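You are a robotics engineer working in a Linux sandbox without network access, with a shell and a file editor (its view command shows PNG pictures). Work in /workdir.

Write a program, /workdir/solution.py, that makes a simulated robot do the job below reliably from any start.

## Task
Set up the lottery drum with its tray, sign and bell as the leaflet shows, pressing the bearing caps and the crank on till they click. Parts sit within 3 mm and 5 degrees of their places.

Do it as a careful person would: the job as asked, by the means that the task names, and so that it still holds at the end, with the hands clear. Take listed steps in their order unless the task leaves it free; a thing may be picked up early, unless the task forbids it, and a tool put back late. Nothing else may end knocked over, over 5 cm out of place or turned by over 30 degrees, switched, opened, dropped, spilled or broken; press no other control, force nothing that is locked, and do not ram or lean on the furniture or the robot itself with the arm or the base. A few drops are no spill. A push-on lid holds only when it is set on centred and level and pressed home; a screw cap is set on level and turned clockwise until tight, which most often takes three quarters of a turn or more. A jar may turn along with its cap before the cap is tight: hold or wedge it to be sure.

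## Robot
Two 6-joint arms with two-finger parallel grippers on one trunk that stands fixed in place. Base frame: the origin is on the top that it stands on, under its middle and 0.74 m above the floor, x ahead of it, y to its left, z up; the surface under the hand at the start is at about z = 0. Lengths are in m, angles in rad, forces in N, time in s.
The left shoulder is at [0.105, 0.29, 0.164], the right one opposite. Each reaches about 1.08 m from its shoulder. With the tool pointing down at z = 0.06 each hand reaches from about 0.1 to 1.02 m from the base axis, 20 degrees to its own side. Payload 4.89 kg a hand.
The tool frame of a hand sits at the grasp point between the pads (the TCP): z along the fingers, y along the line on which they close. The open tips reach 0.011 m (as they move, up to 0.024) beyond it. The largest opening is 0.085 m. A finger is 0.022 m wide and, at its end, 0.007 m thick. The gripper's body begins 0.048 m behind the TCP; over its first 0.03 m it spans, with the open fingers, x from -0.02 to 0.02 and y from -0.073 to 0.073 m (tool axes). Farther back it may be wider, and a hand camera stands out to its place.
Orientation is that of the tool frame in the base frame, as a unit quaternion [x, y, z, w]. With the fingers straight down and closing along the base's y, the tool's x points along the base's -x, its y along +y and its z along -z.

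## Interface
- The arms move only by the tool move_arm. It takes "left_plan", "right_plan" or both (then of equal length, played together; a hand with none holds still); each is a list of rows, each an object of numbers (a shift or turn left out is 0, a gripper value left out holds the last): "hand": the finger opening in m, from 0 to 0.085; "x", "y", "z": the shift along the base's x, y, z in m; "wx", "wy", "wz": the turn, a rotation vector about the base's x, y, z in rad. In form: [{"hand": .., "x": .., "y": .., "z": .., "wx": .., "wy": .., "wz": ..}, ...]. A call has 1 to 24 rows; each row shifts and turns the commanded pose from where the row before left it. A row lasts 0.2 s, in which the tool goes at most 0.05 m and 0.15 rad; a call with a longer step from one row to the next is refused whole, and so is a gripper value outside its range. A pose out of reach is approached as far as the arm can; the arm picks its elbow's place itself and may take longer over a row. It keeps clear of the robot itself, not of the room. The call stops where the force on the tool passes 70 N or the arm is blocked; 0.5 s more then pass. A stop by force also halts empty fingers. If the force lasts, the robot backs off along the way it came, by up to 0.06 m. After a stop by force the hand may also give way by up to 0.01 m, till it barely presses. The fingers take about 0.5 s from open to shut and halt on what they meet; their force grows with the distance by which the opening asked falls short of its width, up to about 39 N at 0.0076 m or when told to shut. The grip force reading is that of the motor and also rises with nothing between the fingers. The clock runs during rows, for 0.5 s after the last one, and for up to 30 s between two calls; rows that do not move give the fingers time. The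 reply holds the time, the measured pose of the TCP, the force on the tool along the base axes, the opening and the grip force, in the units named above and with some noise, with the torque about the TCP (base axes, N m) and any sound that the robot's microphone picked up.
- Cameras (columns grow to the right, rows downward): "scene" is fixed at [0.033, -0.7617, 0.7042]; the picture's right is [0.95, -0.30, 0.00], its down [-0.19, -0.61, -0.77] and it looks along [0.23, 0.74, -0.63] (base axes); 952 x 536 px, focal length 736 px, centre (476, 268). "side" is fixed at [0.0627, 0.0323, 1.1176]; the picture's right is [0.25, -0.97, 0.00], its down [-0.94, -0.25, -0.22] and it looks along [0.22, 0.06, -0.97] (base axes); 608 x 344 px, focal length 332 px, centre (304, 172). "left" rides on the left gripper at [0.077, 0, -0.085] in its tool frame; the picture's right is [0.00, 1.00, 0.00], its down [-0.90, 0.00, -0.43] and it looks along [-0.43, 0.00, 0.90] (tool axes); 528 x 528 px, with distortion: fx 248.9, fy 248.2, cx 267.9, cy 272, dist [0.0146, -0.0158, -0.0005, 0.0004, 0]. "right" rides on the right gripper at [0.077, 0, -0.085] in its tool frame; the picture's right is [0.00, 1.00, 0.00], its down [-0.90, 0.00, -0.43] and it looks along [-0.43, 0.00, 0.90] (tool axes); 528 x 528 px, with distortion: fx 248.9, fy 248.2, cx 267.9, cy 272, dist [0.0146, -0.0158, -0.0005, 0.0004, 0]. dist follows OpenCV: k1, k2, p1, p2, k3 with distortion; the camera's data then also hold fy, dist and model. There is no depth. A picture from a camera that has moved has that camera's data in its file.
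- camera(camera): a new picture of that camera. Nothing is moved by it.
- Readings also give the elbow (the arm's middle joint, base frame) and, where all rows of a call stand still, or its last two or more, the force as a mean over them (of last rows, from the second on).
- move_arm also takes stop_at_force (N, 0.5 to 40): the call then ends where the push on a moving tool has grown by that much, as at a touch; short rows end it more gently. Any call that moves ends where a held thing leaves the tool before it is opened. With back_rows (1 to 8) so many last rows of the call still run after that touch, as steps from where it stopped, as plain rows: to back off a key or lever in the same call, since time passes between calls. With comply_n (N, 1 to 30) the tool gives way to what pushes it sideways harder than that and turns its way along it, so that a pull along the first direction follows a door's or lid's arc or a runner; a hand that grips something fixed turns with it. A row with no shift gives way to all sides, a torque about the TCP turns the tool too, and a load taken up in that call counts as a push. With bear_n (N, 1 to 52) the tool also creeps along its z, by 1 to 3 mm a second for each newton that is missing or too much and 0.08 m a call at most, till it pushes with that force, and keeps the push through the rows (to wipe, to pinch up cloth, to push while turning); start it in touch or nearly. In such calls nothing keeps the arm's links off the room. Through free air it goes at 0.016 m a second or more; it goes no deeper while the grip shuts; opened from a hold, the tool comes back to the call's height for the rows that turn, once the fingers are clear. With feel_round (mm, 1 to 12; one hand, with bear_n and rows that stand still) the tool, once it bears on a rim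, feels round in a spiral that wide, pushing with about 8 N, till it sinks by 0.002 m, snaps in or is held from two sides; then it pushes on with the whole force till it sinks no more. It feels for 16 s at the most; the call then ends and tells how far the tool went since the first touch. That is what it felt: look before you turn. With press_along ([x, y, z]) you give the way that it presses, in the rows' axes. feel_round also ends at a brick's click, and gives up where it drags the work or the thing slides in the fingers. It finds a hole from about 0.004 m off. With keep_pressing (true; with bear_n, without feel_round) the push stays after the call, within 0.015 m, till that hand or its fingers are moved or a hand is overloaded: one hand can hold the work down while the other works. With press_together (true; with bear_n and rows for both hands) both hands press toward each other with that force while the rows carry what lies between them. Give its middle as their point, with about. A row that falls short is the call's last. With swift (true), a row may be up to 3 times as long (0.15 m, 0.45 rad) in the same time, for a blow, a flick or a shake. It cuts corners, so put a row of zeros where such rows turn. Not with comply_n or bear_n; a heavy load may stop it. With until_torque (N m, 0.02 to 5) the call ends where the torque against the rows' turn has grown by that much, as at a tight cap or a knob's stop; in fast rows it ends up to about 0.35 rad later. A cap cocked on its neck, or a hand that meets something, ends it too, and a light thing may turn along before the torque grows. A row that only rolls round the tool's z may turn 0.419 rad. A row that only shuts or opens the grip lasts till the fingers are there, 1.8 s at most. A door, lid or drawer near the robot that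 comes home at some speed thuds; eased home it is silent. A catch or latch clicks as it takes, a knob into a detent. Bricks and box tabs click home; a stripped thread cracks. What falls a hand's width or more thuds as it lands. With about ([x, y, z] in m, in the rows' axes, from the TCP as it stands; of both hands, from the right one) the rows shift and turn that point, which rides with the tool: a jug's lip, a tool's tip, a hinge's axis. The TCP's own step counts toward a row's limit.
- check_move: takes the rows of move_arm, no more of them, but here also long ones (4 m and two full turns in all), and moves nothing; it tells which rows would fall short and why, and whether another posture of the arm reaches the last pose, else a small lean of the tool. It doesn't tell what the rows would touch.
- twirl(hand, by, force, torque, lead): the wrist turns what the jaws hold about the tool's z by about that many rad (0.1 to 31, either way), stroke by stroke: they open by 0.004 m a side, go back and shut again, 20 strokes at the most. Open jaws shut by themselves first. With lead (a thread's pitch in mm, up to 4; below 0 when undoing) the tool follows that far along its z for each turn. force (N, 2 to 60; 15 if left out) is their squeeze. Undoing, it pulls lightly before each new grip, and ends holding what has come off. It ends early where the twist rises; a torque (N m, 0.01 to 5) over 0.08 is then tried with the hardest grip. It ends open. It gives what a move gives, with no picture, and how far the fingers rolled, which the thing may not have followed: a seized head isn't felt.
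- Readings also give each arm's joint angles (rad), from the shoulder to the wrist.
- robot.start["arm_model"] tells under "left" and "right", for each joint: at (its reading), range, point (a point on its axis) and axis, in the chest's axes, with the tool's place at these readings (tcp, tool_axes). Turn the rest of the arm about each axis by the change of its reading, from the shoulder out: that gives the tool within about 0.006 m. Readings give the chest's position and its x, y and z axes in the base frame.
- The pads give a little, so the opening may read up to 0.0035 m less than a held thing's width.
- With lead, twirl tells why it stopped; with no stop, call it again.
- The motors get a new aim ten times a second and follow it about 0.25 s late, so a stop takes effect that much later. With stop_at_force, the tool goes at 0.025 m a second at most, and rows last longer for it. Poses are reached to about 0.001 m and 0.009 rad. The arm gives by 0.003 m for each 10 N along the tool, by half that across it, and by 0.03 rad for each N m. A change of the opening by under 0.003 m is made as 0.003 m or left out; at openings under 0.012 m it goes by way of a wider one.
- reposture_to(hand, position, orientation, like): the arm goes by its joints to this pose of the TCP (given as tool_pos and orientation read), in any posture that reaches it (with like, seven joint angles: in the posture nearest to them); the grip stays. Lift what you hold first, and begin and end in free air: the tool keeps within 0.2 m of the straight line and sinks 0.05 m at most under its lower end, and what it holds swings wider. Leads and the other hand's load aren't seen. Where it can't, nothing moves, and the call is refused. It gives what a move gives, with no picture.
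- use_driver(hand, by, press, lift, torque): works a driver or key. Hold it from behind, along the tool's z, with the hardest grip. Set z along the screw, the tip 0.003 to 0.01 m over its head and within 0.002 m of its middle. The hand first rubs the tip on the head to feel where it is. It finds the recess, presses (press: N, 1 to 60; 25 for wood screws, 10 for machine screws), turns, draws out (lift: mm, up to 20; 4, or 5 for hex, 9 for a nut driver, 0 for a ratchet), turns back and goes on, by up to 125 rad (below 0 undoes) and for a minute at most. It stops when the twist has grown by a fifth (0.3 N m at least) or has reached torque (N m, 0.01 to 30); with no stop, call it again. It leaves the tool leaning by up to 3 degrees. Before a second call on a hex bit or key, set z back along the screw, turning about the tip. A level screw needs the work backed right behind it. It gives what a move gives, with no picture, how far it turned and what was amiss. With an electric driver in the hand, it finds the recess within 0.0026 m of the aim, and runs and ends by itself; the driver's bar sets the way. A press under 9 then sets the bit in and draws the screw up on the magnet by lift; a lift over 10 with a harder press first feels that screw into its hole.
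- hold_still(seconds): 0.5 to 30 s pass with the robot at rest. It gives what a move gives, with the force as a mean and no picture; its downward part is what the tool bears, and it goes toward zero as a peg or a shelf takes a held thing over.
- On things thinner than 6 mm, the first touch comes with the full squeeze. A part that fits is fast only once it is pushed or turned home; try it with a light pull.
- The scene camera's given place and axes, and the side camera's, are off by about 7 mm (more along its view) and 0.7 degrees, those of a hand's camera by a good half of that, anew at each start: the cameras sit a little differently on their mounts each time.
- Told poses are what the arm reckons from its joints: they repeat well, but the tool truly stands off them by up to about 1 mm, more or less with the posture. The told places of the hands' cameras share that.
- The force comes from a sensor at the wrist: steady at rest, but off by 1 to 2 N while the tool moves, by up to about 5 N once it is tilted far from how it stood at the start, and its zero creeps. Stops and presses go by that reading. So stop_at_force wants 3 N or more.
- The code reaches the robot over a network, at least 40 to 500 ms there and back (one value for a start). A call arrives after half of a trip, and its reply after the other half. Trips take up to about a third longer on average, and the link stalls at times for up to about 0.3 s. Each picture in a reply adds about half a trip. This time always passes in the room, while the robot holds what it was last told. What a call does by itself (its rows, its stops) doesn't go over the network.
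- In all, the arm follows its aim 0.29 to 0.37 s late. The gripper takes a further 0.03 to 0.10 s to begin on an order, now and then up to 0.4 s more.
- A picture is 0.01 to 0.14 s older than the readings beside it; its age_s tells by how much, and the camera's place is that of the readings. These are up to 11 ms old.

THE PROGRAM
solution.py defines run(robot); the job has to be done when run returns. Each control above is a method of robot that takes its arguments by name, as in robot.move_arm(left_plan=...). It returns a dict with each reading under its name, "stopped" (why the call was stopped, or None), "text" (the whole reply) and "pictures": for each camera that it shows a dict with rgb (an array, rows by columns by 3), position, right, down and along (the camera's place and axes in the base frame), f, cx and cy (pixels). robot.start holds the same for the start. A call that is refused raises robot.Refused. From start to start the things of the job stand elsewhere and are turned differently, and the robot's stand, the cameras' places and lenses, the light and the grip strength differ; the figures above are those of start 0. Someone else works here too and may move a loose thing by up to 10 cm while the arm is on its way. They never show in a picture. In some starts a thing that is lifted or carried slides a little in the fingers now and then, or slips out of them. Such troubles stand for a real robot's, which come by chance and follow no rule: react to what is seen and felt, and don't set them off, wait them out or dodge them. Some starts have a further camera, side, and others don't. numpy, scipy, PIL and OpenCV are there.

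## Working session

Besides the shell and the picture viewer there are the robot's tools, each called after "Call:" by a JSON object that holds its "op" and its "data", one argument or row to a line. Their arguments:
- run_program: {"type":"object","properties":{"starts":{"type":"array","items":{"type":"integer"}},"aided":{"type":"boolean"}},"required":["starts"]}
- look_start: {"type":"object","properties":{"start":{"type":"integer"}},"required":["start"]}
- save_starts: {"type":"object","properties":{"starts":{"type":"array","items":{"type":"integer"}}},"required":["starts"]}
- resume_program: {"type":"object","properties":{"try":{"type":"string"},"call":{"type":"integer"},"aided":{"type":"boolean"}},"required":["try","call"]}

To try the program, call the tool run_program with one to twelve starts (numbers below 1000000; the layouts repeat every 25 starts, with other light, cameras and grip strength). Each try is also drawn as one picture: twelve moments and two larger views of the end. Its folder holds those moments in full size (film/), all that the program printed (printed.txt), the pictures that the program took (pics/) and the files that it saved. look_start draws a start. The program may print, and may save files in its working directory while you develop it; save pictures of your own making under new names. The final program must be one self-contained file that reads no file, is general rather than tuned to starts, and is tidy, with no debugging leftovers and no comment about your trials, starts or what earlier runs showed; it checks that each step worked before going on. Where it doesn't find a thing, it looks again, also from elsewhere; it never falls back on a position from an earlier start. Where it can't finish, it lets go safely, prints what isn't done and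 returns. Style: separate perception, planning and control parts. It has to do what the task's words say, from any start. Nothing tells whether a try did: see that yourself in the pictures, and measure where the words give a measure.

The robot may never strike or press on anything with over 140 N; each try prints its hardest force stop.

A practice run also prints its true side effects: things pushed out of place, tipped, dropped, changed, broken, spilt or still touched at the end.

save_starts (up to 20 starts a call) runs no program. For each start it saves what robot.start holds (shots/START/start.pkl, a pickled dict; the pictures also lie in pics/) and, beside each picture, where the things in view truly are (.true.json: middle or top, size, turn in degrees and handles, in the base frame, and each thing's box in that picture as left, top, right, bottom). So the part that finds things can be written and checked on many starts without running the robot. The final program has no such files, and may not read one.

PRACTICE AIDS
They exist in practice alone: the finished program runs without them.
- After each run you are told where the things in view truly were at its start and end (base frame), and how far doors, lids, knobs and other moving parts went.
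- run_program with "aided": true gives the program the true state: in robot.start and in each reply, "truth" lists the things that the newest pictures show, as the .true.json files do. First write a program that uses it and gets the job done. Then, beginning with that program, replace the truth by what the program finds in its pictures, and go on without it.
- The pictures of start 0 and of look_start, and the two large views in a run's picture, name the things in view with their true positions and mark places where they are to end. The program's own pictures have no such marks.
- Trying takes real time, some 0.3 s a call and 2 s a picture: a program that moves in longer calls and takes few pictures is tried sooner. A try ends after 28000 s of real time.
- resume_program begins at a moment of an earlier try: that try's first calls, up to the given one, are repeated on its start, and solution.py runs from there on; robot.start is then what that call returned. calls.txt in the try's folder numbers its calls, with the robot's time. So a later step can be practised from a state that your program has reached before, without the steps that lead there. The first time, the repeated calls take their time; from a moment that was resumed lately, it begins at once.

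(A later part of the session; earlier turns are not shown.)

```bash
cd /workdir && cat src/f_control.py src/g_lookout.py
```

```text
# =============================================================================
# Control
# =============================================================================

ROW_KEYS = ("x", "y", "z", "wx", "wy", "wz")
MOST_ROWS, LONGEST_ROW, WIDEST_TURN = 24, 0.045, 0.14
GIVE = 0.15 * MM  # for each newton across the tool; along it the arm gives twice as much


class Trouble(Exception):
    """A step has not gone as it should."""


class Arms:
    """Moves the arms and keeps their readings and the poses that they were last told."""

    def __init__(self, robot):
        self.robot = robot
        self.reading = robot.start
        self.aim = {hand: self.pose(hand) for hand in HANDS}
        self.clicks = 0

    def pose(self, hand):
        rotation = Rotation.from_quat(self.reading[hand + "_orientation"]).as_matrix()
        return frame(rotation, self.reading[hand + "_tool_pos"])

    def joints(self, hand):
        exact = joints_for(hand, self.pose(hand))
        told = np.delete(self.reading[hand + "_joint angles"], 2)
        return exact if exact is not None and np.abs(exact - told).max() < 0.05 else told

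    def force(self, hand):
        return np.array(self.reading[hand + "_wrist_force"])

    def opening(self, hand):
        return float(np.clip(self.reading[hand + "_width"], 0, WIDEST))

    def picture(self, hand):
        return self.robot.camera(camera=hand)["pictures"][hand]

    def _rows(self, hand, poses):
        steps = [np.r_[b[:3, 3] - a[:3, 3], rotation_between(a, b)] for a, b in zip([self.aim[hand]] + poses, poses)]
        return [dict(zip(ROW_KEYS, map(float, step))) for step in steps]

    def short_of(self, hand, poses):
        """The first pose on a way that the robot says it would not get to, or None."""
        picked = [poses[k] for k in np.unique(np.linspace(0, len(poses) - 1, MOST_ROWS).astype(int))]
        try:
            answer = self.robot.check_move(**{hand + "_plan": self._rows(hand, picked)})
        except self.robot.Refused:
            return None
        row = re.search(r"row (\d+)", answer.get(hand + " hand would fall short", ""))
        return picked[int(row.group(1)) - 1] if row else None

    def play(self, plans, opening=None, **options):
        """Takes each hand through its list of poses, a row for each.  Tells why it stopped early, if it did."""
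        rows = {hand: self._rows(hand, poses) for hand, poses in plans.items()}
        for hand in rows:
            if opening is not None:
                rows[hand][0]["hand"] = float(opening)
        for start in range(0, max(map(len, rows.values())), MOST_ROWS):
            call = {hand + "_plan": rows[hand][start:start + MOST_ROWS] for hand in rows}
            self.reading = self.robot.move_arm(**call, **options)
            self.clicks += bool(re.search("snap|click", str(self.reading.get("heard"))))
            if self.reading["stopped"]:
                self.aim.update({hand: self.pose(hand) for hand in plans})
                if "left the tool" in self.reading["stopped"]:
                    raise Trouble("the hand lost its hold")
                return self.reading["stopped"]
        self.aim.update({hand: poses[-1] for hand, poses in plans.items()})
        return None

    def follow(self, hand, poses, rooms, opening=None):
        """Goes along a planned way, the slower the less room there is."""
        picked, last = [], self.aim[hand]
        for index, pose in enumerate(poses):
            if index + 1 < len(poses):
                distance, angle = gap(last, poses[index + 1])
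                share = np.clip(rooms[max(0, index - 2):index + 5].min() / FAR, 0.3, 1.0)
                if distance < share * LONGEST_ROW and angle < share * WIDEST_TURN:
                    continue
            picked += rows_to(last, pose, LONGEST_ROW)
            last = pose
        self._arrive(hand, self.play({hand: picked}, opening))

    def straight(self, hand, target, step=0.02, opening=None):
        """Goes straight to a pose through free air."""
        self._arrive(hand, self.play({hand: rows_to(self.aim[hand], target, step)}, opening))

    def _arrive(self, hand, stopped):
        distance, angle = gap(self.aim[hand], self.pose(hand))
        if distance > 1.5 * MM or angle > 0.7 * DEG:
            self.aim[hand] = self.pose(hand)
        if stopped or distance > 6 * MM or angle > 3 * DEG:
            raise Trouble(f"the {hand} hand did not get there ({stopped or 'it fell short'})")

    def feel(self, hand, target, force, step=0.004):
        """Goes straight toward a pose until it is pushed back with a force.  Tells whether it was."""
        return bool(self.play({hand: rows_to(self.aim[hand], target, step)}, stop_at_force=force))

    def set_fingers(self, hand, opening):
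        self.play({hand: [self.aim[hand]] * 2}, opening)

    def rest(self, hand):
        self.play({hand: [self.aim[hand]] * 2})

    def settle(self, hand, target, point=(0, 0, 0)):
        """Nudges the hand until a point that it carries reads where a pose of the tool would have it."""
        for _ in range(3):
            pose = self.pose(hand)
            if np.linalg.norm(place(target, point) - place(pose, point)) < 0.3 * MM and gap(target, pose)[1] < 0.3 * DEG:
                return
            if self.play({hand: [target @ inverse(pose) @ self.aim[hand]] * 2}):
                raise Trouble(f"the {hand} hand was stopped")

    def nudge(self, ways, rows=1):
        """Shifts hands from wherever the robot is holding them, also against a push."""
        self.play({hand: [shift(*way * (row + 1) / rows) @ self.aim[hand] for row in range(rows)] for hand, way in ways.items()})
        self.aim.update({hand: self.pose(hand) for hand in ways})

    def bear(self, hand, way, force):
        """Pushes along a way with a force."""
        self.play({hand: [self.aim[hand]] * 5}, bear_n=float(force), press_along=list(map(float, way)))
        self.aim[hand] = self.pose(hand)

    def creep(self, hand, step, zero, stand):
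        """Shifts a hand by a step and gives way to what pushes it sideways, while the other hand keeps to its stand."""
        way, push = unit(step), self.force(hand) - zero
        lag = stand[:3, 3] - self.pose(OTHER[hand])[:3, 3]
        self.nudge({hand: step + GIVE * (push - way * (push @ way)), OTHER[hand]: way * (lag @ way)})

    def unload(self, zeros):
        """Lets hands give way until their forces read about as they did in free air."""
        for _ in range(4):
            pushes = {hand: self.force(hand) - zero for hand, zero in zeros.items()}
            if max(map(np.linalg.norm, pushes.values())) < 3:
                return
            alongs = {hand: self.pose(hand)[:3, 2] for hand in zeros}
            self.nudge({hand: GIVE * (push + alongs[hand] * (push @ alongs[hand])) for hand, push in pushes.items()}, 2)


def rows_to(start, end, step):
    distance, angle = gap(start, end)
    count = max(1, int(np.ceil(max(distance / step, angle / min(WIDEST_TURN, 5 * step)))))
    way, spin = end[:3, 3] - start[:3, 3], rotation_between(start, end)
    return [shift(*way * share) @ turn(spin * share, start[:3, 3]) @ start for share in np.arange(1, count + 1) / count]


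# A held part: its pose in the tool's frame now and when it was gripped, and where it is meant to go.
Load = namedtuple("Load", "shape pose gripped name grasp target")
CRUISE = 0.21  # hands and loads travel above all parts


class Pilot:
    """Takes the hands and their loads from place to place on planned ways, and takes their pictures."""

    def __init__(self, arms, scene):
        self.arms, self.scene = arms, scene
        self.loads = dict.fromkeys(HANDS)
        self.mounts = {hand: np.eye(4) for hand in HANDS}
        self.shunned = {hand: [] for hand in HANDS}  # postures that the robot has refused
        self.mishaps = {hand: [] for hand in HANDS}  # poses of the tool at which work has gone wrong
        # The shoulders swing no farther over the table until it is known where the tall things stand.
        self.least_pans = {hand: min(arms.joints(hand)[0], 0) - 0.03 for hand in HANDS}
        self.leeway = 0.0

    def obstacles(self, *left_out):
        leaflet = self.scene.poses.get("leaflet")
        fixed = [] if leaflet is None else [(NEXT_PLACE, leaflet @ shift(y=-self.leeway))]
        return self.scene.bodies(*left_out) + fixed + [(MAST, SAME)]

    def space(self, hand, *left_out, alone=False, beside=None):
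        """A hand's space without some things, with the other arm as it stands, in another posture, or away."""
        arms, other = self.arms, OTHER[hand]
        posture = arms.joints(other) if beside is None else beside
        arm = (None, WIDEST, None) if alone else (posture, arms.opening(other), self.loads[other])
        low, high = free_pans(hand, arms.joints(hand)[0], self.obstacles())
        pans = max(low, self.least_pans.get(hand, low)), high
        return Space(hand, self.scene.walls, self.obstacles(*left_out), *arm, pans, self.shunned[hand], self.mishaps[hand])

    def spaces(self, *left_out):
        return {hand: self.space(hand, *left_out, alone=True) for hand in HANDS}

    def view(self, hand, picture=None):
        bodies = [(MAST, SAME)] + [(gripper(self.arms.opening(h)), self.arms.pose(h)) for h in HANDS] + self.carried(hand)
        balls = np.vstack([forward(h, self.arms.joints(h))[1][0] for h in HANDS]), np.tile(BALL_RADII, 2)
        return View(picture or self.arms.picture(hand), self.arms.pose(hand), self.mounts[hand], bodies, balls)

    def carried(self, *left_out):
        return [(load.shape, self.arms.pose(hand) @ load.pose) for hand, load in self.loads.items() if load and hand not in left_out]

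    def cruise(self, hand):
        """The height of the tool at which what hangs under it passes over everything."""
        load = self.loads[hand]
        if "leaflet" not in self.scene.poses:
            return 0.42
        return CRUISE + (place(load.pose, load.shape.corners)[:, 2].max() if load else 0.02)

    def route(self, hand, joints, opening, beside=None):
        space = self.space(hand, beside=beside)
        return plan_route(space, self.arms.joints(hand), joints, opening, self.loads[hand], self.cruise(hand))

    def go_over(self, hand, goal, opening=None):
        """Takes a hand to a pose or to joint angles; where these are low, only as far as the top of the way down."""
        joints = goal if np.ndim(goal) == 1 else joints_for(hand, goal)
        width = max(self.arms.opening(hand), opening or 0)
        if opening is not None and self.space(hand).clearance(self.arms.joints(hand), width) > TRAVEL_MARGIN:
            width = opening
        for _ in range(4 if joints is not None else 0):
            route = self.route(hand, joints, width)
            if route is None:
                break
            poses, rooms = route
            barred = self.arms.short_of(hand, poses)
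            if barred is None:
                aside = np.linalg.norm(poses[:, :2, 3] - poses[-1, :2, 3], axis=1) > 0.1 * MM
                sinking = np.append(np.diff(poses[:, 2, 3]) < 0, True) & ~aside & (poses[:, 2, 3] < self.cruise(hand) + 5 * MM)
                top = min(np.flatnonzero(~sinking).max(initial=-1) + 2, len(poses))
                roomy = np.argmax(rooms[:top] > 8 * MM) if width > self.arms.opening(hand) + MM else 0
                if roomy:
                    self.arms.follow(hand, poses[:roomy + 1], rooms[:roomy + 1])
                return self.arms.follow(hand, poses[roomy:top], rooms[roomy:top], opening)
            self.shun(hand, barred)
        raise Trouble(f"there is no free way for the {hand} hand")

    def come_down(self, hand, goal):
        """Lowers a hand to a pose under it, ready to stop at a touch."""
        if gap(self.arms.aim[hand], goal)[0] < MM:
            return
        start = self.arms.aim[hand]
        if self.space(hand).room_along(between(start, goal), self.arms.opening(hand), self.loads[hand]) < -MM:
            raise Trouble(f"the way down is not free for the {hand} hand")
        if self.arms.feel(hand, goal, 8, 0.005):
            self.arms.straight(hand, start, 0.01)
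            raise Trouble(f"the {hand} hand was stopped on its way down")

    def go(self, hand, goal, opening=None):
        self.go_over(hand, goal, opening)
        if np.ndim(goal) == 2:
            self.come_down(hand, goal)

    def shun(self, hand, pose):
        joints = joints_for(hand, pose)
        if joints is not None:
            self.shunned[hand].append(joints)

    def park(self, hand, work=()):
        """Takes an arm to where it leaves the other one room, also for going to some postures.  Tells whether it did."""
        arms, other, now = self.arms, OTHER[hand], self.arms.joints(hand)
        options, work = parks(self.space(hand)), np.vstack([arms.joints(other), *work])
        options = sorted(options, key=lambda option: np.abs(option - now) @ JOINT_LEVERS + max(option[0] - 0.45, 0))
        options = [now] * bool(arms.pose(hand)[2, 3] > 0.4) + options
        for postures in [np.vstack([work, sweep(work[0], work[-1])])] + [work] * 3:
            posture, room = plan_park(other, options, postures, WIDEST)
            if room < (-0.01 if postures is work else TRAVEL_MARGIN):
                continue
            options = [option for option in options if option is not posture]
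            if self.route(other, work[-1], 0.0, posture) is not None:
                with contextlib.suppress(Trouble):
                    if posture is not now:
                        self.go(hand, posture)
                    return True
        return False

    def make_way(self, hand, *tools):
        """Parks the other arm so that this hand can get to some poses; this one goes first if it is in the way."""
        other, work = OTHER[hand], work_of(hand, *tools)
        if not self.park(other, work) and len(work):
            wanted, _ = plan_park(hand, parks(self.space(other, alone=True)), work, WIDEST)
            self.park(hand, [] if wanted is None else [wanted])
            self.park(other, work)

    @contextlib.contextmanager
    def working_at(self, hand, tool):
        """Makes way for work at a pose, and keeps the pose in mind if the work goes wrong."""
        try:
            yield self.make_way(hand, tool)
        except Trouble:
            self.mishaps[hand].append(tool)
            raise

    def go_to_best(self, hands, poses, costs, opening=None, margin=0.6 * TRAVEL_MARGIN):
        """Takes one of some hands to the best of some poses that it can get to.  Gives that hand and pose."""
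        options = [(cost + 0.3 * (self.arms.pose(hand)[2, 3] > 0.4), hand, pose) for hand in hands
                   for cost, pose in rank_poses(self.space(hand, alone=True), poses, costs, self.arms.joints(hand),
                                                max(self.arms.opening(hand), opening or 0), self.loads[hand], margin)]
        for _, hand, pose in sorted(options, key=first)[:4]:
            try:
                self.make_way(hand, pose)
                self.go(hand, pose, opening)
                return hand, pose
            except Trouble:
                continue
        raise Trouble("no hand can get there")

# Likeness from which a thing counts as found without a closer look, as confirmed, and as worth a closer look.
SURE, CONFIRMED, LIKELY = 0.62, 0.5, 0.36
WIDE_LOOK, NEAR_LOOK, CLOSER_LOOKS = 0.36, 0.17, 8
# Seen from the leaflet: the part of the table on which the kit lies, and the spots at which to look for it.
KIT_AREA, KIT_EDGE = Area(shift(-0.29, 0.035), (0.33, 0.5)), -0.45
SPOTS = ((-0.26, -0.22), (-0.26, 0.28), (-0.48, 0.14), (-0.12, 0.33), (-0.42, 0.42), (-0.48, -0.18), (-0.3, 0.03), (-0.1, -0.3))


class Lookout:
    """Finds the things with the hands' cameras and keeps the scene up to date."""

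    def __init__(self, pilot):
        self.pilot, self.arms, self.scene = pilot, pilot.arms, pilot.scene

    def around(self, *left_out):
        return self.scene.bodies(*left_out) + self.pilot.carried()

    def kit_area(self):
        return KIT_AREA._replace(middle=self.scene.poses["leaflet"] @ KIT_AREA.middle)

    def spots(self):
        return [place(self.scene.poses["leaflet"], (x, y, 0.02)) for x, y in SPOTS]

    def look_at(self, point, height, left_out=(), earlier=(), hands=HANDS):
        """A new view of a point from a height, from another side than some earlier views."""
        bodies = self.scene.bodies(*left_out) + [(MAST, SAME), (ARM_FEET, SAME)]
        hands = [hand for hand in hands if not self.pilot.loads[hand]]
        hand, _ = self.pilot.go_to_best(hands, *looks_at(point, height, bodies, [view.eye for view in earlier]), WIDEST)
        return self.pilot.view(hand)

    def survey(self):
        """Finds the leaflet, the walls and all things of the kit, and calibrates the cameras on the base."""
        arms, pilot, scene = self.arms, self.pilot, self.scene
        views = [pilot.view(hand, arms.robot.start["pictures"].get(hand)) for hand in HANDS]
        arms.nudge({hand: (0.45 - arms.aim[hand][2, 3]) * Z for hand in HANDS}, 8)
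        views += [pilot.view(hand) for hand in HANDS]
        views += self._find_leaflet()
        scene.walls = walls_around(scene.poses["leaflet"], views)
        views += [self.look_at(spot, WIDE_LOOK) for spot in self.spots()[:2]]
        self.find("base", views, sure=CONFIRMED)
        for hand in sorted(HANDS, key=lambda hand: arms.pose(hand)[2, 3]):
            views += self._calibrate(hand)
        for name in ("rack", "drum", "bell", "tray", "crank", "cap 1", "cap 2"):
            with contextlib.suppress(Trouble):
                self.find(name, views)
            if name == "bell":
                pilot.least_pans.clear()

    def _find_leaflet(self):
        views = []
        for y, tilt in ((-0.14, 20), (-0.02, 20), (-0.25, 30), (0.08, 30)):
            poses = [shift(x, y + aside, 0.42) @ turn(-tilt * DEG * Y) @ DOWN for x in (0.36, 0.33) for aside in (0, -0.05, -0.1)]
            free = rank_poses(self.pilot.space("right"), poses, 0.1 * np.arange(6), self.arms.joints("right"), WIDEST)
            if free:
                self.pilot.go("right", min(free, key=first)[1])
                views.append(self.pilot.view("right"))
                score, pose = search_leaflet(views)
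                if score > 0.45:
                    self.scene.add("leaflet", pose)
                    return views
        raise Trouble("the leaflet is not to be seen")

    def _calibrate(self, hand):
        """Corrects where a hand's camera sits, from three views of the base that differ by a roll of the wrist."""
        base, views = self.scene.poses["base"], []
        poses = [shift(*base[:2, 3] + (x, y), 0.27) @ DOWN for x in (-0.04, 0, 0.04, 0.08, 0.12) for y in (-0.04, 0, 0.04)]
        self.pilot.go_to_best([hand], poses, [5 * np.linalg.norm(pose[:2, 3] - base[:2, 3]) for pose in poses])
        posture = self.arms.joints(hand)
        for roll in (-1.9, 0.0, 1.9) if posture[5] < 0 else (1.9, 0.0, -1.9):
            with contextlib.suppress(Trouble):
                self.pilot.go(hand, np.r_[posture[:5], roll])
            views.append(self.pilot.view(hand))
        others = self.around("base")
        self.scene.move("base", fit(BASE, base, views, others, reaches=(10, 6, 3, 2.5), calibrate=True))
        return views

    def _sought(self, name):
        """The shape to look for under a name, and the things that may hide it."""
        scene = self.scene
        shape = scene.whole(name) if name in scene.poses else FULL_RACK if name == "rack" else kind_of(name).shape
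        return shape, self.around(*scene.group(name)) + [(MAST, SAME), (ARM_FEET, SAME)]

    def _search(self, name, views, area):
        """Likely poses of a thing, with all that sits on it, in an area.  One that has been lost may lie any way up."""
        (shape, others), kind, lost = self._sought(name), kind_of(name), name in self.scene.poses
        turns = np.arange(0, 360 / len(kind.twins) if shape is kind.shape else 360, 15) * DEG
        floor = self.scene.floor if lost and name != "base" else lambda points: 0 * points[..., 0]
        found = search(shape, kind.rests if lost else kind.rests[:1], turns, views, area, others, floor)
        found = [entry for entry in found if lost or (inverse(self.scene.poses["leaflet"]) @ entry[1])[1, 3] > KIT_EDGE]
        return sorted(found, key=lambda entry: entry[0] + 0.06 * (entry[1][2, :3] @ kind.rests[0][2, :3] > 0.9), reverse=True)

    def _closer(self, name, pose):
        """Looks at a likely pose from two sides.  Gives the best pose around there, its likeness and the views."""
        shape, others = self._sought(name)
        point, views = place(pose, shape.centre), []
        for _ in range(2):
            views.append(self.look_at(point, NEAR_LOOK + 0.1 * (shape.radius > 0.08), self.scene.group(name), views))
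        found = self._search(name, views, Area(shift(*point[:2]), (0.03 + shape.radius,) * 2))
        return *max(found + [polish(shape, pose, views, others)], key=first), views

    def find(self, name, views=None, sure=SURE):
        """Looks for a thing, first where it was last and then all over the table, until the pictures confirm it."""
        scene, views, checked, best = self.scene, [] if views is None else views, [], (CONFIRMED, None)
        spots, centre = self.spots()[2 if views else 0:], kind_of(name).shape.centre
        plainness = 0.1 * name.startswith("cap")  # many things look a little like a cap
        if name in scene.poses:
            last = place(scene.poses[name], centre) * (1, 1, 0) + 0.02 * Z
            spots = [last, last] + sorted(spots, key=lambda spot: np.linalg.norm(spot - last))
        for spot in [None] * bool(views) + spots:
            with contextlib.suppress(Trouble):
                if spot is not None:
                    views.append(self.look_at(spot, 0.28, scene.group(name), views[-2:]))
                area = self.kit_area() if spot is None else Area(shift(*spot[:2]), (0.2, 0.2))
                found = [(score, pose) for score, pose in self._search(name, views, area) if score > LIKELY]
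                for score, pose in found[:4]:
                    if any(np.linalg.norm(place(pose, centre) - point) < 0.025 for point in checked):
                        continue
                    if score < sure + plainness and len(checked) < CLOSER_LOOKS:
                        checked.append(place(pose, centre))
                        score, pose, close = self._closer(name, pose)
                        views += close
                    best = max(best, (score, pose), key=first)
                    if score > CONFIRMED + 2 * plainness:
                        return self._enter(name, pose)
        if best[1] is None:
            raise Trouble(f"the {name} is not to be found")
        return self._enter(name, best[1])

    def _enter(self, name, pose):
        scene = self.scene
        if name in scene.poses:
            scene.move(name, pose)
        elif name == "rack":
            for part, seat in RACK_PLACES.items():
                scene.add(part, pose @ seat, "rack")
        scene.add(name, pose)
        scene.doubtful.discard(name)

    def clear_doubts(self):
        """Finds again what was not where it had been."""
        scene = self.scene
        for name in [name for name in ("base", "rack", *STEPS) if name in scene.doubtful and name in scene.poses]:
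            if scene.holders[name]:
                self.find("rack" if scene.holders[name] == "rack" else "base")
                if self.shows(name, self.views_of(name, 2)) > LIKELY:
                    scene.doubtful.discard(name)
                    continue
            self.find(name, sure=1.0)

    def views_of(self, name, count):
        shape, pose, views = kind_of(name).shape, self.scene.poses[name], []
        top = place(pose, shape.corners)[:, 2].max()
        for _ in range(count):
            views.append(self.look_at(place(pose, shape.centre), max(top + 0.08, NEAR_LOOK), self.scene.group(name), views))
        return views

    def shows(self, name, views):
        """How well some views show a thing at the place where it is taken to be."""
        shape, others = kind_of(name).shape, self.around(name)
        return likeness(shape, fit(shape, self.scene.poses[name], views, others, SEATED, reaches=(4, 2.5)), views, others)[0]

    def confirm(self, name, views):
        """Makes sure that a part sits in its place; where some views leave a doubt, by two close ones."""
        if self.shows(name, views) < CONFIRMED and self.shows(name, self.views_of(name, 2)) < LIKELY:
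            self.scene.doubtful.add(name)
            raise Trouble(f"the {name} is not to be seen in its place")

    def measure(self, name, views):
        """Takes a thing's exact pose from close views."""
        shape, others = kind_of(name).shape, self.around(name)
        pose = fit(shape, self.scene.poses[name], views, others)
        if likeness(shape, pose, views, others)[0] < LIKELY:
            self.scene.doubtful.add(name)
            raise Trouble(f"the {name} is not where it was")
        self.scene.move(name, pose)

    def review(self, view):
        """Checks the loose things in a view, and follows up those that have been moved."""
        scene, moved = self.scene, []
        for name in [name for name, holder in scene.holders.items() if holder is None and name != "leaflet"]:
            shape, pose, others = kind_of(name).shape, scene.poses[name], self.around(name)
            if likeness(shape, pose, [view], others)[1] < 0.3 or self.shows(name, [view]) > LIKELY:
                continue
            for score, found in self._search(name, [view], Area(shift(*pose[:2, 3]), (0.13, 0.13)))[:1]:
                if score > CONFIRMED + 0.1 and np.linalg.norm(place(found, shape.centre) - place(pose, shape.centre)) > 4 * MM:
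                    scene.move(name, found)
                    moved.append(name)
        if moved:
            raise Trouble(f"the {' and the '.join(moved)} had been moved")

    def drum_roll(self, span):
        """Looks how far the mounted drum is turned from where the leaflet shows it."""
        scene, views = self.scene, self.views_of("drum", 2)
        self.measure("base", views)
        others = self.around(*scene.group("drum"))
        score, pose = search_roll(scene.whole("drum"), scene.seat("drum") @ turn(scene.roll_of("drum") * X), views, others, span)
        if score < LIKELY:
            raise Trouble("the drum is not to be seen on its posts")
        scene.move("drum", pose)
        return scene.roll_of("drum")
```

```bash
cd /workdir && cat src/h_fitter.py src/i_job.py; cat exp/trace.py
```

```text
HARDEST_PRESS = 52.0


def _ring(radius, count):
    return [radius * np.array([np.cos(angle), np.sin(angle)]) for angle in np.arange(count) * 2 * np.pi / count]


# Where a part is tried, aside from where its seat is seen: on the base's top, and across the axle.
PECKS = [offset for radius, count in ((1.0, 6), (1.9, 11), (2.9, 12)) for offset in _ring(0, 1) + _ring(radius * MM, count)]
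CRANK_PECKS = np.array([(0, 0), (0, 2.5), (2.5, 0), (0, -2.5), (-2.5, 0), (0, 5), (2.5, 2.5), (-2.5, 2.5), (0, 7.5)]) * MM


def in_pads(tool, pose, grasp):
    """A part's pose in the tool's frame once the pads have centred and squared it."""
    error = inverse(pose @ grasp.tool) @ tool
    slide = np.r_[error[:3, 3], Rotation.from_matrix(error[:3, :3]).as_rotvec()] * (1, 0, 1, 0, 1, 0)
    return inverse(grasp.tool @ twist(slide))


class Fitter:
    """The skills of the job: to pick, to set down, to seat, to press and to turn.  Each checks its outcome."""

    def __init__(self, lookout):
        self.lookout, self.pilot, self.arms, self.scene = lookout, lookout.pilot, lookout.arms, lookout.scene

    def _approach(self, hand, goal, opening=None):
        """Brings a hand down to a pose after a look from above.  Gives that view and one from the pose."""
        self.pilot.go_over(hand, goal, opening)
        views = [self.pilot.view(hand)]
        sunk = self._track(hand, views)
        self.lookout.review(views[0])
        self.pilot.come_down(hand, shift(z=sunk) @ goal)
        views.append(self.pilot.view(hand))
        self._track(hand, views)
        return views

    def _track(self, hand, views):
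        """Follows up where a held part is in the fingers.  Tells how much lower it hangs than it did."""
        load = self.pilot.loads[hand]
        if load is None:
            return 0.0
        if self.arms.opening(hand) < 0.4 * load.grasp.width:
            raise Trouble("the hand lost its hold")
        pose = slid_in_hand(load.shape, load.gripped, views)
        self.pilot.loads[hand] = load._replace(pose=pose)
        return (self.arms.pose(hand) @ (load.pose - pose))[2, 3]

    def _leave(self, hand, opening):
        self.arms.set_fingers(hand, opening)
        self.arms.straight(hand, backed_off(self.arms.aim[hand], STAND_OFF), 0.01)

    def pick(self, name, carry):
        arms, scene, hand, grasp = self.arms, self.scene, carry.hand, carry.grasp
        shape = kind_of(name).shape
        views = self._approach(hand, backed_off(scene.poses[name] @ grasp.tool, STAND_OFF), carry.opening)
        self.lookout.measure(name, views[1:])
        tool = scene.poses[name] @ grasp.tool
        try:
            if arms.feel(hand, backed_off(tool, 0.75 * STAND_OFF), 6, 0.005) or arms.feel(hand, tool, 6, 0.005):
                raise Trouble("the fingers met something on the way to it")
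            arms.settle(hand, tool)
            held = in_pads(arms.pose(hand), scene.poses[name], grasp)
            if between_pads(shape, scene.poses[name], self.pilot.view(hand)) < 0.3:
                raise Trouble("it is not between the fingers")
            arms.set_fingers(hand, 0)
            if abs(arms.opening(hand) - grasp.width) > 4.5 * MM:
                raise Trouble("the fingers did not shut on it")
        except Trouble:
            scene.doubtful.add(name)
            self._leave(hand, carry.opening)
            raise
        self.pilot.loads[hand] = Load(shape, held, held, name, grasp, carry.target)
        scene.remove(name)
        if arms.feel(hand, shift(z=LIFT) @ arms.aim[hand], 15, 0.005):
            raise Trouble("it did not lift freely")

    def note_drops(self):
        """Gives up the loads that are no longer between the fingers."""
        for hand, load in self.pilot.loads.items():
            if load:
                with contextlib.suppress(Trouble):
                    self.arms.rest(hand)
                if self.arms.opening(hand) < 0.4 * load.grasp.width:
                    print(f"The {load.name} slipped out of the {hand} hand.")
                    self.pilot.loads[hand] = None
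                    self.scene.add(load.name, shift(*self.arms.pose(hand)[:2, 3]) @ kind_of(load.name).rests[0])
                    self.scene.doubtful.add(load.name)

    def _let_go(self, hand, pose, holder=None):
        load = self.pilot.loads[hand]
        self.pilot.loads[hand] = None
        self.scene.add(load.name, pose, holder)
        self._leave(hand, release_opening(load.grasp))

    def set_down(self, hand, stop):
        """Sets the held part down on the table."""
        arms, loads = self.arms, self.pilot.loads
        self._approach(hand, shift(z=0.025) @ stop @ inverse(loads[hand].pose))
        tool = stop @ inverse(loads[hand].pose)
        if not arms.feel(hand, shift(z=0.012) @ tool, 4) and not arms.feel(hand, shift(z=-0.012) @ tool, 4, 1.5 * MM):
            raise Trouble("it did not come to rest on the table")
        self._let_go(hand, stop)

    def _tool_for(self, hand, relative, out=0.0):
        """The tool's pose with the held part at a pose on the base, or so far out of it."""
        load = self.pilot.loads[hand]
        return self.scene.poses["base"] @ shift(*out * STEPS[load.name].side) @ relative @ inverse(load.pose)

    def _short_of(self, hand, relative):
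        """How far the held part has yet to slide to a pose on the base."""
        load = self.pilot.loads[hand]
        now = inverse(self.scene.poses["base"]) @ self.arms.pose(hand) @ load.pose
        return (now - relative)[:3, 3] @ STEPS[load.name].side

    def _line_up(self, hand, relative, out):
        """Takes the held part straight out so far from a pose on the base, and then exactly before that pose."""
        arms, load, tool = self.arms, self.pilot.loads[hand], self._tool_for(hand, relative, out)
        way = (out - self._short_of(hand, relative)) * self.scene.poses["base"][:3, :3] @ STEPS[load.name].side
        arms.play({hand: rows_to(arms.aim[hand], shift(*way) @ arms.aim[hand], 0.005) + [tool] * 2})
        arms.settle(hand, tool, load.pose[:3, 3])

    def _peck(self, hand, relative, out):
        """Lowers the held part toward a pose on the base from so far over it.  Tells how far over it it lands."""
        self._line_up(hand, relative, out)
        landed = self.arms.feel(hand, shift(z=-out - 0.01) @ self.arms.aim[hand], 6, 1.2 * MM)
        return self._short_of(hand, relative) if landed else -np.inf

    def _slide_in(self, hand, relative):
        """Lowers the held part into its seat.  Where it lands on the rim, it is lifted and tried a little aside."""
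        entry, landings = STEPS[self.pilot.loads[hand].name].entry, []
        self.arms.feel(hand, self._tool_for(hand, relative, entry + 3 * MM), 5, 0.005)
        out = self._short_of(hand, relative) + 1.5 * MM
        for offset in PECKS:
            landings.append(self._peck(hand, shift(*offset) @ relative, out))
            if not -7 * MM < landings[-1] < entry + 0.015:
                break
            if landings[-1] < np.clip(max(landings) - 0.75 * entry, min(0.3 * entry, 3 * MM), 0.012):
                return
            out = min(landings) + entry + 2 * MM
        self._line_up(hand, relative, out + 0.012)
        raise Trouble("it did not go into its seat")

    def seat(self, hand, target):
        """Lowers the held part into its place on the base and lets go."""
        name, relative = self.pilot.loads[hand].name, inverse(self.scene.poses["base"]) @ target
        hover = self._tool_for(hand, relative, 0.11 if name == "drum" else STEPS[name].entry + 0.025)
        self.lookout.measure("base", self._approach(hand, hover))
        self._slide_in(hand, relative)
        self._let_go(hand, self.scene.poses["base"] @ relative, "base")

    def press_cap(self, name):
        """Presses a seated cap down with the shut fingertips, harder and harder, until it clicks."""
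        arms, clicks, lift = self.arms, self.arms.clicks, 0.025
        poses, costs = cap_presses(self.scene.seat(name), np.sign(STEPS[name].seat[0, 3]))
        hand, over = self.pilot.go_to_best(HANDS, [shift(z=lift) @ pose for pose in poses], costs, 0.0, 2 * MM)
        touched = arms.feel(hand, shift(z=-lift - 6 * MM) @ over, 5, 2 * MM)
        seated = touched and arms.pose(hand)[2, 3] < over[2, 3] - lift + 4 * MM
        for force in np.linspace(16, HARDEST_PRESS, 5) if seated else []:
            if arms.clicks == clicks:
                arms.bear(hand, -Z, force)
        arms.nudge({hand: 0.05 * Z}, 5)
        if arms.clicks == clicks:
            self.scene.doubtful.add(name)
            raise Trouble("it did not click" if seated else "it does not sit on its post")

    def _push_on(self, hand, relative, stand):
        """Pushes the held crank along the axle against the other hand, the harder the farther on it is.

        Tells whether it went home; if not, it is drawn off again.
        """
        arms, helper, clicks, entry = self.arms, OTHER[hand], self.arms.clicks, STEPS["crank"].entry
        side, zeros = self.scene.poses["base"][:3, 0], {each: arms.force(each) for each in HANDS}

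        def left():
            return self._short_of(hand, relative) + (stand - arms.pose(helper))[:3, 3] @ side

        for _ in range(45):
            push = (arms.force(hand) - zeros[hand]) @ side
            if arms.clicks > clicks or push > np.interp(left(), (4 * MM, 11 * MM), (HARDEST_PRESS, 10)) or left() < -7 * MM:
                break
            arms.creep(hand, -1.3 * MM * side, zeros[hand], stand)
        home = arms.clicks > clicks or (push > HARDEST_PRESS and left() < 2 * MM)
        arms.unload(zeros)
        for _ in range(0 if home else 16):
            if left() < entry + 2 * MM:
                arms.creep(hand, 2 * MM * side, zeros[hand], stand)
        return home

    def press_crank(self, hand, target, backing):
        """Presses the held crank onto the axle until it clicks, while the other hand backs the axle's far end."""
        arms, scene, helper, entry = self.arms, self.scene, OTHER[hand], STEPS["crank"].entry
        relative, behind = inverse(scene.poses["base"]) @ target, inverse(scene.poses["base"]) @ backing
        views = self._approach(helper, scene.poses["base"] @ shift(-BACKING_GAP) @ behind, 0.0)
        views += self._approach(hand, self._tool_for(hand, relative, entry + 0.008))
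        self.lookout.measure("base", views)
        stand = scene.poses["base"] @ behind
        try:
            if arms.feel(helper, stand, 4, 2 * MM):
                if gap(stand, arms.pose(helper))[0] > 3 * MM:
                    raise Trouble("the hand behind the axle met something")
                stand = arms.pose(helper)
            for offset in CRANK_PECKS:
                arms.settle(helper, stand)
                self._line_up(hand, shift(0, *offset) @ relative, entry + 4 * MM)
                if self._push_on(hand, relative, stand):
                    break
            else:
                self._line_up(hand, relative, entry + 0.008)
                raise Trouble("it did not click")
        finally:
            arms.nudge({helper: -BACKING_GAP * scene.poses["base"][:3, 0]}, 2)
        self._let_go(hand, scene.poses["base"] @ relative, "drum")

    def turn_drum(self, goal, span, tolerance):
        """Turns the mounted drum by its faces to an angle, from within a span of where it was."""
        arms, scene, opening = self.arms, self.scene, DRUM_GRIP.width * MM + RELEASE_GAP
        for _ in range(5):
            missing = wrap(goal - self.lookout.drum_roll(span))
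            if abs(missing) < tolerance:
                return
            stroke = plan_stroke(self.pilot.spaces(*scene.group("drum")), scene.seat("drum"), missing)
            if stroke is None:
                return
            hand, span = stroke.hand, 45 * DEG if "crank" in scene.group("drum") else 20 * DEG
            self.pilot.make_way(hand, *stroke.poses[::6])
            self._approach(hand, backed_off(stroke.poses[0], 0.05), opening)
            try:
                if not arms.feel(hand, stroke.poses[0], 5, 0.005):
                    arms.settle(hand, stroke.poses[0])
                    arms.set_fingers(hand, 0)
                    start = arms.pose(hand)
                    arms.play({hand: stroke.poses[1:]}, stop_at_force=20)
                    scene.move("drum", arms.pose(hand) @ inverse(start) @ scene.poses["drum"])
            finally:
                self._leave(hand, opening)

# =============================================================================
# The job
# =============================================================================

ATTEMPTS = 8
CRANK_ROLLS = np.array([90, -90, 70, -70, 110, -110]) * DEG


class Job:
    """Goes through the leaflet's steps in order, and tries a step anew when it has gone wrong."""

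    def __init__(self, robot):
        self.arms, self.scene = Arms(robot), Scene()
        self.pilot = Pilot(self.arms, self.scene)
        self.lookout = Lookout(self.pilot)
        self.fitter = Fitter(self.lookout)
        self.clicked = set()

    def seated(self, name):
        return self.scene.holders.get(name) in ("base", "drum") and name not in self.scene.doubtful

    def done(self, name):
        return self.seated(name) and (name in self.clicked or not name.startswith("cap"))

    def holder(self, name):
        return next((hand for hand, load in self.pilot.loads.items() if load and load.name == name), None)

    def stops(self, name):
        area = self.lookout.kit_area()._replace(reach=(0.2, 0.36))
        return free_stops(kind_of(name), grid_of(area, 0.02).reshape(-1, 3), self.pilot.obstacles(name) + [(ARM_FEET, SAME)])

    def pick(self, name, carry):
        with self.pilot.working_at(carry.hand, self.scene.poses[name] @ carry.grasp.tool):
            self.fitter.pick(name, carry)

    def put(self, skill, hand, target):
        with self.pilot.working_at(hand, target @ inverse(self.pilot.loads[hand].pose)):
            skill(hand, target)

    def put_aside(self, hand):
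        load = self.pilot.loads[hand]
        for stops in self.stops(load.name):
            stop = plan_put(self.pilot.space(hand, alone=True), load, stops)
            if stop is not None:
                return self.put(self.fitter.set_down, hand, stop)
        raise Trouble(f"there is no place to set the {load.name} down")

    def lay_ready(self, name, targets, leads_on):
        """Gives a carry of a part to one of the targets.  Where there is none, the part is first set down elsewhere."""
        kind = kind_of(name)
        for _ in range(3):
            spaces, pose = self.pilot.spaces(name), self.scene.poses[name]
            carry = plan_carry(spaces, kind, pose, targets, leads_on)
            if carry:
                return carry
            relay = plan_relay(spaces, kind, pose, targets, self.stops(name), leads_on)
            if relay is None:
                break
            self.pick(name, relay)
            self.put(self.fitter.set_down, relay.hand, relay.target)
        self.scene.doubtful.add(name)
        self.pilot.leeway += 0.03
        raise Trouble("no hand can take it to its place")

    def fetch(self, name, targets, leads_on):
        """Gets a part into a hand that can take it to one of the targets.  Gives that hand and target."""
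        for _ in range(3):
            if not self.holder(name):
                self.pick(name, self.lay_ready(name, targets, leads_on))
            hand = self.holder(name)
            target = plan_put(self.pilot.space(hand, alone=True), self.pilot.loads[hand], targets, leads_on)
            if target is not None:
                return hand, target
            self.put_aside(hand)
        raise Trouble("it does not lie right in the hand")

    def fit_part(self, name):
        clicks = self.arms.clicks
        if not self.seated(name):
            targets = [self.scene.seat(name) @ twin for twin in kind_of(name).twins]
            hand, target = self.fetch(name, targets, lambda hand, target, tool: True)
            self.put(self.fitter.seat, hand, target)
            if not name.startswith("cap"):
                self.lookout.confirm(name, [self.pilot.view(hand)])
        if name.startswith("cap"):
            if self.arms.clicks == clicks:
                self.fitter.press_cap(name)
            self.clicked.add(name)

    def fit_crank(self):
        """The crank goes on with its arm about level, so the drum is first turned to match."""
        scene = self.scene

        def targets(rolls):
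            return [scene.seat("crank") @ turn(roll * X) for roll in rolls]

        def backing(hand, target, tool):
            base, spaces = scene.poses["base"], self.pilot.spaces("crank")
            return plan_backing(spaces[hand], backings(spaces[OTHER[hand]], base), base, target, tool)

        def backed(*way):
            return backing(*way) is not None

        rolls = CRANK_ROLLS
        if not self.holder("crank"):
            carry = self.lay_ready("crank", targets(rolls), backed)
            self.fitter.turn_drum(rotation_between(SAME, inverse(scene.seat("crank")) @ carry.target)[0], 20 * DEG, 7 * DEG)
        if np.abs(rolls - scene.roll_of("drum")).min() < 10 * DEG:
            rolls = [scene.roll_of("drum")]
        hand, target = self.fetch("crank", targets(rolls), backed)
        stand = backing(hand, target, target @ inverse(self.pilot.loads[hand].pose))
        with self.pilot.working_at(OTHER[hand], stand):
            self.fitter.press_crank(hand, target, stand)
        swing = -0.5 * scene.roll_of("crank")  # the crank's weight turns the drum part of the way back
        scene.move("drum", scene.poses["drum"] @ turn(swing * X))

    def level_drum(self):
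        """Turns the drum until its hatch is on top, as the leaflet shows it, and sees that the crank is on."""
        self.fitter.turn_drum(0.0, 50 * DEG, 2.5 * DEG)
        self.lookout.confirm("crank", [self.pilot.view(hand) for hand in HANDS])

    def inspect(self):
        """Looks whether the loose parts still sit in their places."""
        views = self.lookout.views_of("base", 2)
        self.lookout.measure("base", views)
        for name in ("tray", "sign", "bell"):
            if self.seated(name):
                self.lookout.confirm(name, views)
        self.fitter.turn_drum(0.0, 20 * DEG, 3.5 * DEG)

    def persist(self, title, action):
        """Tries an action until it works.  A part that will not go to its place is set down and gripped anew."""
        for attempt in range(ATTEMPTS):
            try:
                self.fitter.note_drops()
                self.lookout.clear_doubts()
                if attempt % 3 == 2 and self.holder(title):
                    self.put_aside(self.holder(title))
                return action()
            except Trouble as trouble:
                print(f"{title}: {trouble}.")
        if not self.done(title):
            raise Trouble(f"gave up on the {title}")

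    def do_step(self, name):
        source = "rack" if name in RACK_PLACES else name
        if source not in self.scene.poses and not self.holder(name):
            self.lookout.find(source)
        if name != "crank":
            self.fit_part(name)
        elif not self.seated(name):
            self.fit_crank()
        if name == "crank":
            self.level_drum()

    def assemble(self):
        self.lookout.survey()
        for _ in range(3):
            for name in STEPS:
                if not self.done(name):
                    self.persist(name, functools.partial(self.do_step, name))
            self.persist("last look", self.inspect)
            if all(map(self.done, STEPS)):
                return

    def withdraw(self):
        """Sets down what is still held and takes both hands clear."""
        self.fitter.note_drops()
        for hand in HANDS:
            with contextlib.suppress(Trouble):
                if self.pilot.loads[hand]:
                    self.put_aside(hand)
        for hand in 2 * sorted(HANDS, key=lambda hand: self.arms.pose(hand)[2, 3]):
            with contextlib.suppress(Trouble):
                self.pilot.park(hand)


def run(robot):
    job = Job(robot)
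    try:
        job.assemble()
    except Trouble as trouble:
        print(f"Stopped: {trouble}.")
    job.withdraw()
    missing = [name for name in STEPS if not job.done(name)]
    print(f"Not done: {', '.join(missing)}." if missing else "The lottery drum is set up.")
import pickle,time,traceback,os
np.set_printoptions(precision=2,suppress=True,linewidth=200)
NAMES={'lottery drum base':'base','drum post':'post','prize sign':'sign','post rack':'rack','ball tray':'tray','bearing cap':'cap','hand bell':'bell','lottery drum':'drum','drum crank':'crank','lottery drum leaflet':'leaflet'}
KNOWN={'text','pictures','truth','clock','chest position','chest axes'}|{h+'_'+k for h in HANDS for k in('tool_pos','orientation','wrist_force','moment','width','gripper_force','joint angles','elbow')}
def six(D): return np.r_[D[:3,3]*1000,Rotation.from_matrix(D[:3,:3]).as_rotvec()/DEG].round(1)
def brief(r):
    return ' | '.join((a+': '+str(b))[:260] for a,b in r.items() if a not in KNOWN and b and 'joints allow' not in a and 'mean force' not in a and not a.startswith('stopped in')).replace("the force on the tool changed by as much as was asked; the commanded pose now lies on the row's line, as far along as the tool got",'force')
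class G: n=0; clock=0; last=[]; job=None; depth=0; pics=0; t0=time.process_time()
def say(*a): print('%4d %4.0fs'%(G.n,G.clock)+' '*G.depth,*a)
class Spy:
    def __init__(s,robot): s.r=robot; s.start=robot.start; s.Refused=robot.Refused
    def __getattr__(s,k):
        f=getattr(s.r,k)
        def g(**kw):
            G.n+=1; r=f(**kw); G.clock=r.get('clock',G.clock)
            if k=='camera':
                G.pics+=1; G.last=[t for t in r.get('truth') or [] if isinstance(t,dict) and 'centre' in t]
            if k=='move_arm' and (r['stopped'] and not(kw.get('stop_at_force')==6 and 'as much as was asked' in r['stopped'] and len(kw.get('left_plan') or kw['right_plan'])>13) or r.get('heard') or 'bear_n' in kw):
                say('  >',{a:b for a,b in kw.items() if 'plan' not in a and a!='press_along'},brief(r),*[np.array(r[h+'_wrist_force']) for h in HANDS if h+'_plan' in kw])
            return r
        return g
def truth(*kinds):
    sc=G.job.scene; B=inverse(sc.poses['base'])
    for t in G.last:
        if NAMES.get(t['name']) in kinds: say('  truth',NAMES[t['name']],(place(B,t['centre'])*1000).round(1),'yaw',round(wrap(t['yaw']*DEG-heading(sc.poses['base']))/DEG,1),'tilt',t['tilt'],t['foot_top_z'])
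def arg(a):
    if isinstance(a,str): return a
    if isinstance(a,Carry): return '%s w%.0f/%.0f slant %.0f cost %.2f'%(a.hand,a.grasp.width*1e3,a.opening*1e3,slant(a.target@a.grasp.tool)/DEG,a.cost)
    if isinstance(a,np.ndarray): return str((a[:3,3] if a.ndim==2 else a).round(3))+(' %.0fdeg'%(heading(a)/DEG) if a.ndim==2 else '')
    if isinstance(a,(float,np.floating)): return '%.3f'%a
    return ''
def wrap_method(cls,name,before=True,after=None):
    f=getattr(cls,name)
    def g(s,*a,**k):
        if before: say(name,*filter(None,map(arg,a)))
        G.depth+=1
        try: r=f(s,*a,**k)
        except Trouble as e:
            say('! %s: %s'%(name,e)); raise
        finally: G.depth-=1
        if after: after(s,r,*a)
        return r
    setattr(cls,name,g)
def wrap_func(name,after):
    f=globals()[name]
    def g(*a,**k):
        t=time.process_time(); r=f(*a,**k); after(r,time.process_time()-t,*a); return r
    globals()[name]=g
_measure=Lookout.measure
def measure(s,name,views):
    old=s.scene.poses[name]; shape=kind_of(name).shape
    try: _measure(s,name,views)
    finally:
        say('  measured',name,six(inverse(old)@s.scene.poses[name]),np.round(likeness(shape,s.scene.poses[name],views,s.around(name)),2))
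        if name=='base': truth('base')
Lookout.measure=measure
wrap_method(Lookout,'find'); wrap_method(Lookout,'_closer',True,lambda s,r,*a: say('  closer %.2f'%r[0],arg(r[1])))
LOG={}
_view=Pilot.view
def view(s,hand,picture=None):
    v=_view(s,hand,picture); v.n=G.n
    LOG[G.n,hand]=dict(hand=hand,read={k:x for k,x in s.arms.reading.items() if k not in('pictures','truth','arm_model')},mount=s.mounts[hand].copy(),poses=dict(s.scene.poses),holders=dict(s.scene.holders),loads={h:l and (l.name,l.pose,l.gripped,tuple(l.grasp),l.target) for h,l in s.loads.items()},truth=G.last)
    return v
Pilot.view=view
wrap_method(Lookout,'_search',False,lambda s,r,name,views,area: say('  search',name,len(views),*['%.2f%s'%(a,arg(b)) for a,b in r[:4]]))
wrap_method(Lookout,'look_at',False,lambda s,r,p,*a: say('  looked at',p.round(2),'from',r.eye.round(2)))
wrap_method(Lookout,'_calibrate',False,lambda s,r,h: say('  mount',h,six(s.pilot.mounts[h])))
_shows=Lookout.shows
def shows(s,name,views):
    r=_shows(s,name,views)
    if r<0.55 or s.scene.holders[name]: say('  shows',name,round(r,2),round(likeness(kind_of(name).shape,s.scene.poses[name],views,s.around(name))[1],2))
    if s.scene.holders[name]: truth(name.split()[0])
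    return r
Lookout.shows=shows
wrap_method(Lookout,'drum_roll',False,lambda s,r,*a:(say('  drum roll',round(r/DEG,1)),truth('drum','crank')))
for m in 'pick set_down seat press_cap press_crank turn_drum'.split(): wrap_method(Fitter,m)
wrap_method(Pilot,'go_over',False); wrap_method(Pilot,'shun'); wrap_method(Pilot,'go_to_best',False)
_track=Fitter._track
def track(s,hand,views):
    t=time.process_time(); r=_track(s,hand,views); new=s.pilot.loads[hand]; T=s.arms.pose(hand)
    if new:
        c=place(T@new.pose,new.shape.centre)
        tr=[(((np.array(t['centre'])-c)*1000).round(1),t['tilt']) for t in G.last if NAMES.get(t['name'])==new.name.split()[0] and np.linalg.norm(c-t['centre'])<0.04]
        say('  slid',six(new.pose@inverse(new.gripped))[:3],'w %.1f'%(s.arms.opening(hand)*1e3),'truth-model',*tr,'%.1fs'%(time.process_time()-t))
    return r
Fitter._track=track
wrap_func('between_pads',lambda r,t,*a: say('  between fingers %.2f'%r))
def inseat(s,hand):
    l=s.pilot.loads[hand]; return (place(inverse(s.scene.poses['base'])@s.arms.pose(hand)@l.pose,(0,0,0))-STEPS[l.name].seat[:3,3])*1000
def _pecked(s,r,hand,rel,out):
    l=s.pilot.loads[hand]; say('  peck',((rel-STEPS[l.name].seat)[:2,3]*1000).round(1),'-> %.1f'%(r*1000),inseat(s,hand).round(1)[:2],'F',(s.arms.force(hand)@s.scene.poses['base'][:3,:3]).round(1))
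wrap_method(Fitter,'_peck',False,_pecked)
wrap_method(Fitter,'_slide_in',False)
wrap_method(Fitter,'_push_on',False,lambda s,r,*a: say('  home',r))
def _crept(s,r,hand,step,zero,stand):
    B=G.job.scene.poses['base'][:3,:3]
    say('  crept %.1f'%(step@B[:,0]*1000),inseat(G.job.fitter,hand).round(1),'F',((s.force(hand)-zero)@B).round(1),'helper',((s.pose(OTHER[hand])-stand)[:3,3]@B*1000).round(1),'w %.1f'%(s.opening(hand)*1e3))
wrap_method(Arms,'creep',False,_crept)
wrap_func('plan_carry',lambda r,t,*a: (r is None or t>3) and say('  plan_carry',r and arg(r),'%.1fs'%t))
wrap_func('plan_relay',lambda r,t,*a: say('  plan_relay',r and arg(r),'%.1fs'%t))
wrap_func('plan_stroke',lambda r,t,*a: say('  stroke',r and (r.hand,round(r.angle/DEG)),'%.1fs'%t))
wrap_func('search_roll',lambda r,t,*a: say('  roll score %.2f %.1fs'%(r[0],t)))
def save(tag):
    j=G.job; sc=j.scene
    say('== checkpoint',tag,'cpu %.0f'%(time.process_time()-G.t0),'pics',G.pics)
    pickle.dump(dict(n=G.n,scene=vars(sc),mounts=j.pilot.mounts,aim=j.arms.aim,clicked=j.clicked,loads={h:l and (l.name,l.pose,l.gripped,tuple(l.grasp),l.target) for h,l in j.pilot.loads.items()}),open('%04d.pkl'%G.n,'wb'))
_persist=Job.persist
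def persist(s,title,action):
    save('before '+title); return _persist(s,title,action)
Job.persist=persist
_init=Job.__init__
RESUME=None
def init(s,robot):
    _init(s,robot); G.job=s
    if RESUME:
        D=pickle.load(open(RESUME,'rb')); G.n=D['n']; vars(s.scene).update(D['scene']); s.pilot.mounts,s.arms.aim,s.clicked=D['mounts'],D['aim'],D['clicked']
        s.pilot.loads={h:l and Load(kind_of(l[0]).shape,l[1],l[2],l[0],Grasp(*l[3]),l[4]) for h,l in D['loads'].items()}; s.pilot.least_pans.clear()
        s.lookout.survey=lambda:None
Job.__init__=init
_run=run
def run(robot):
    try: _run(Spy(robot))
    except Exception: print(traceback.format_exc())
    pickle.dump(LOG,open('views.pkl','wb'))
    say('END cpu %.0f'%(time.process_time()-G.t0),'pics',G.pics)
```

```bash
cd /workdir && ls runs | tail -12; ls runs/020_start52 | head -40; grep -n "slipped\|lost its\|thud" runs/020_start5*/printed.txt | cut -c1-330; cat tmp/rdev.py
```

```text
017_start0
018_start0
018_start1
018_start3
018_start4
019_start3
020_start50
020_start51
020_start52
020_start53
020_start57
020_start59
0156.pkl
0255.pkl
0283.pkl
0390.pkl
0517.pkl
0659.pkl
1245.pkl
1371.pkl
1477.pkl
calls.txt
film
film.png
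pics
printed.txt
solution.py
views.pkl
runs/020_start52/printed.txt:784:1496 3026s     > {} stopped: stopped in row 9 (right hand): the held thing left the tool; the commanded pose is now the measured one | heard: thud [-0.1 -0.4  0.3]
runs/020_start52/printed.txt:785:1496 3026s   ! go_over: the hand lost its hold
runs/020_start52/printed.txt:786:1496 3026s  ! seat: the hand lost its hold
runs/020_start52/printed.txt:787:bell: the hand lost its hold.
runs/020_start52/printed.txt:788:The bell slipped out of the right hand.
runs/020_start53/printed.txt:27:  57  124s   ! go_over: the hand lost its hold
runs/020_start53/printed.txt:28:  57  124s  ! seat: the hand lost its hold
runs/020_start53/printed.txt:29:post 1: the hand lost its hold.
runs/020_start53/printed.txt:30:The post 1 slipped out of the right hand.
exec(open('/workdir/tmp/pdev.py').read())
for f in 'e_planning f_control g_lookout h_fitter i_job'.split(): exec(compile(open(f'/workdir/src/{f}.py').read(),f,'exec'))
import os
def rundir(r,s=None): return glob.glob('/workdir/runs/%03d_start%s'%(r,'*' if s is None else s))[0]
class Run:
    def __init__(s,r,st=None):
        s.d=rundir(r,st); s.L=pickle.load(open(s.d+'/views.pkl','rb')); s.files={}
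        for h in HANDS:
            fs=sorted(glob.glob(s.d+'/pics/*_%s.json'%h),key=lambda f:int(os.path.basename(f).split('_')[0])); ks=[k for k in s.L if k[1]==h]
            if len(fs)!=len(ks): fs=fs[-len(ks):]
            s.files.update(zip(ks,fs))
    def key(s,n): return next(k for k in s.L if k[0]==n)
    def view(s,n,mount=None):
        k=s.key(n) if not isinstance(n,tuple) else n; l=s.L[k]; f=s.files[k]; j=json.load(open(f)); j['rgb']=cv2.imread(f[:-5]+'.png')[...,::-1].copy()
        v=mkview(dict(read=l['read'],hand=k[1],pic=j,tag=k),{k[1]:l['mount'] if mount is None else mount}); v.l=l
        v.scene=Scene(); v.scene.poses=dict(l['poses']); v.scene.holders=dict(l['holders'])
        return v
def six(D): return np.r_[D[:3,3]*1000,Rotation.from_matrix(D[:3,:3]).as_rotvec()/DEG].round(1)
```

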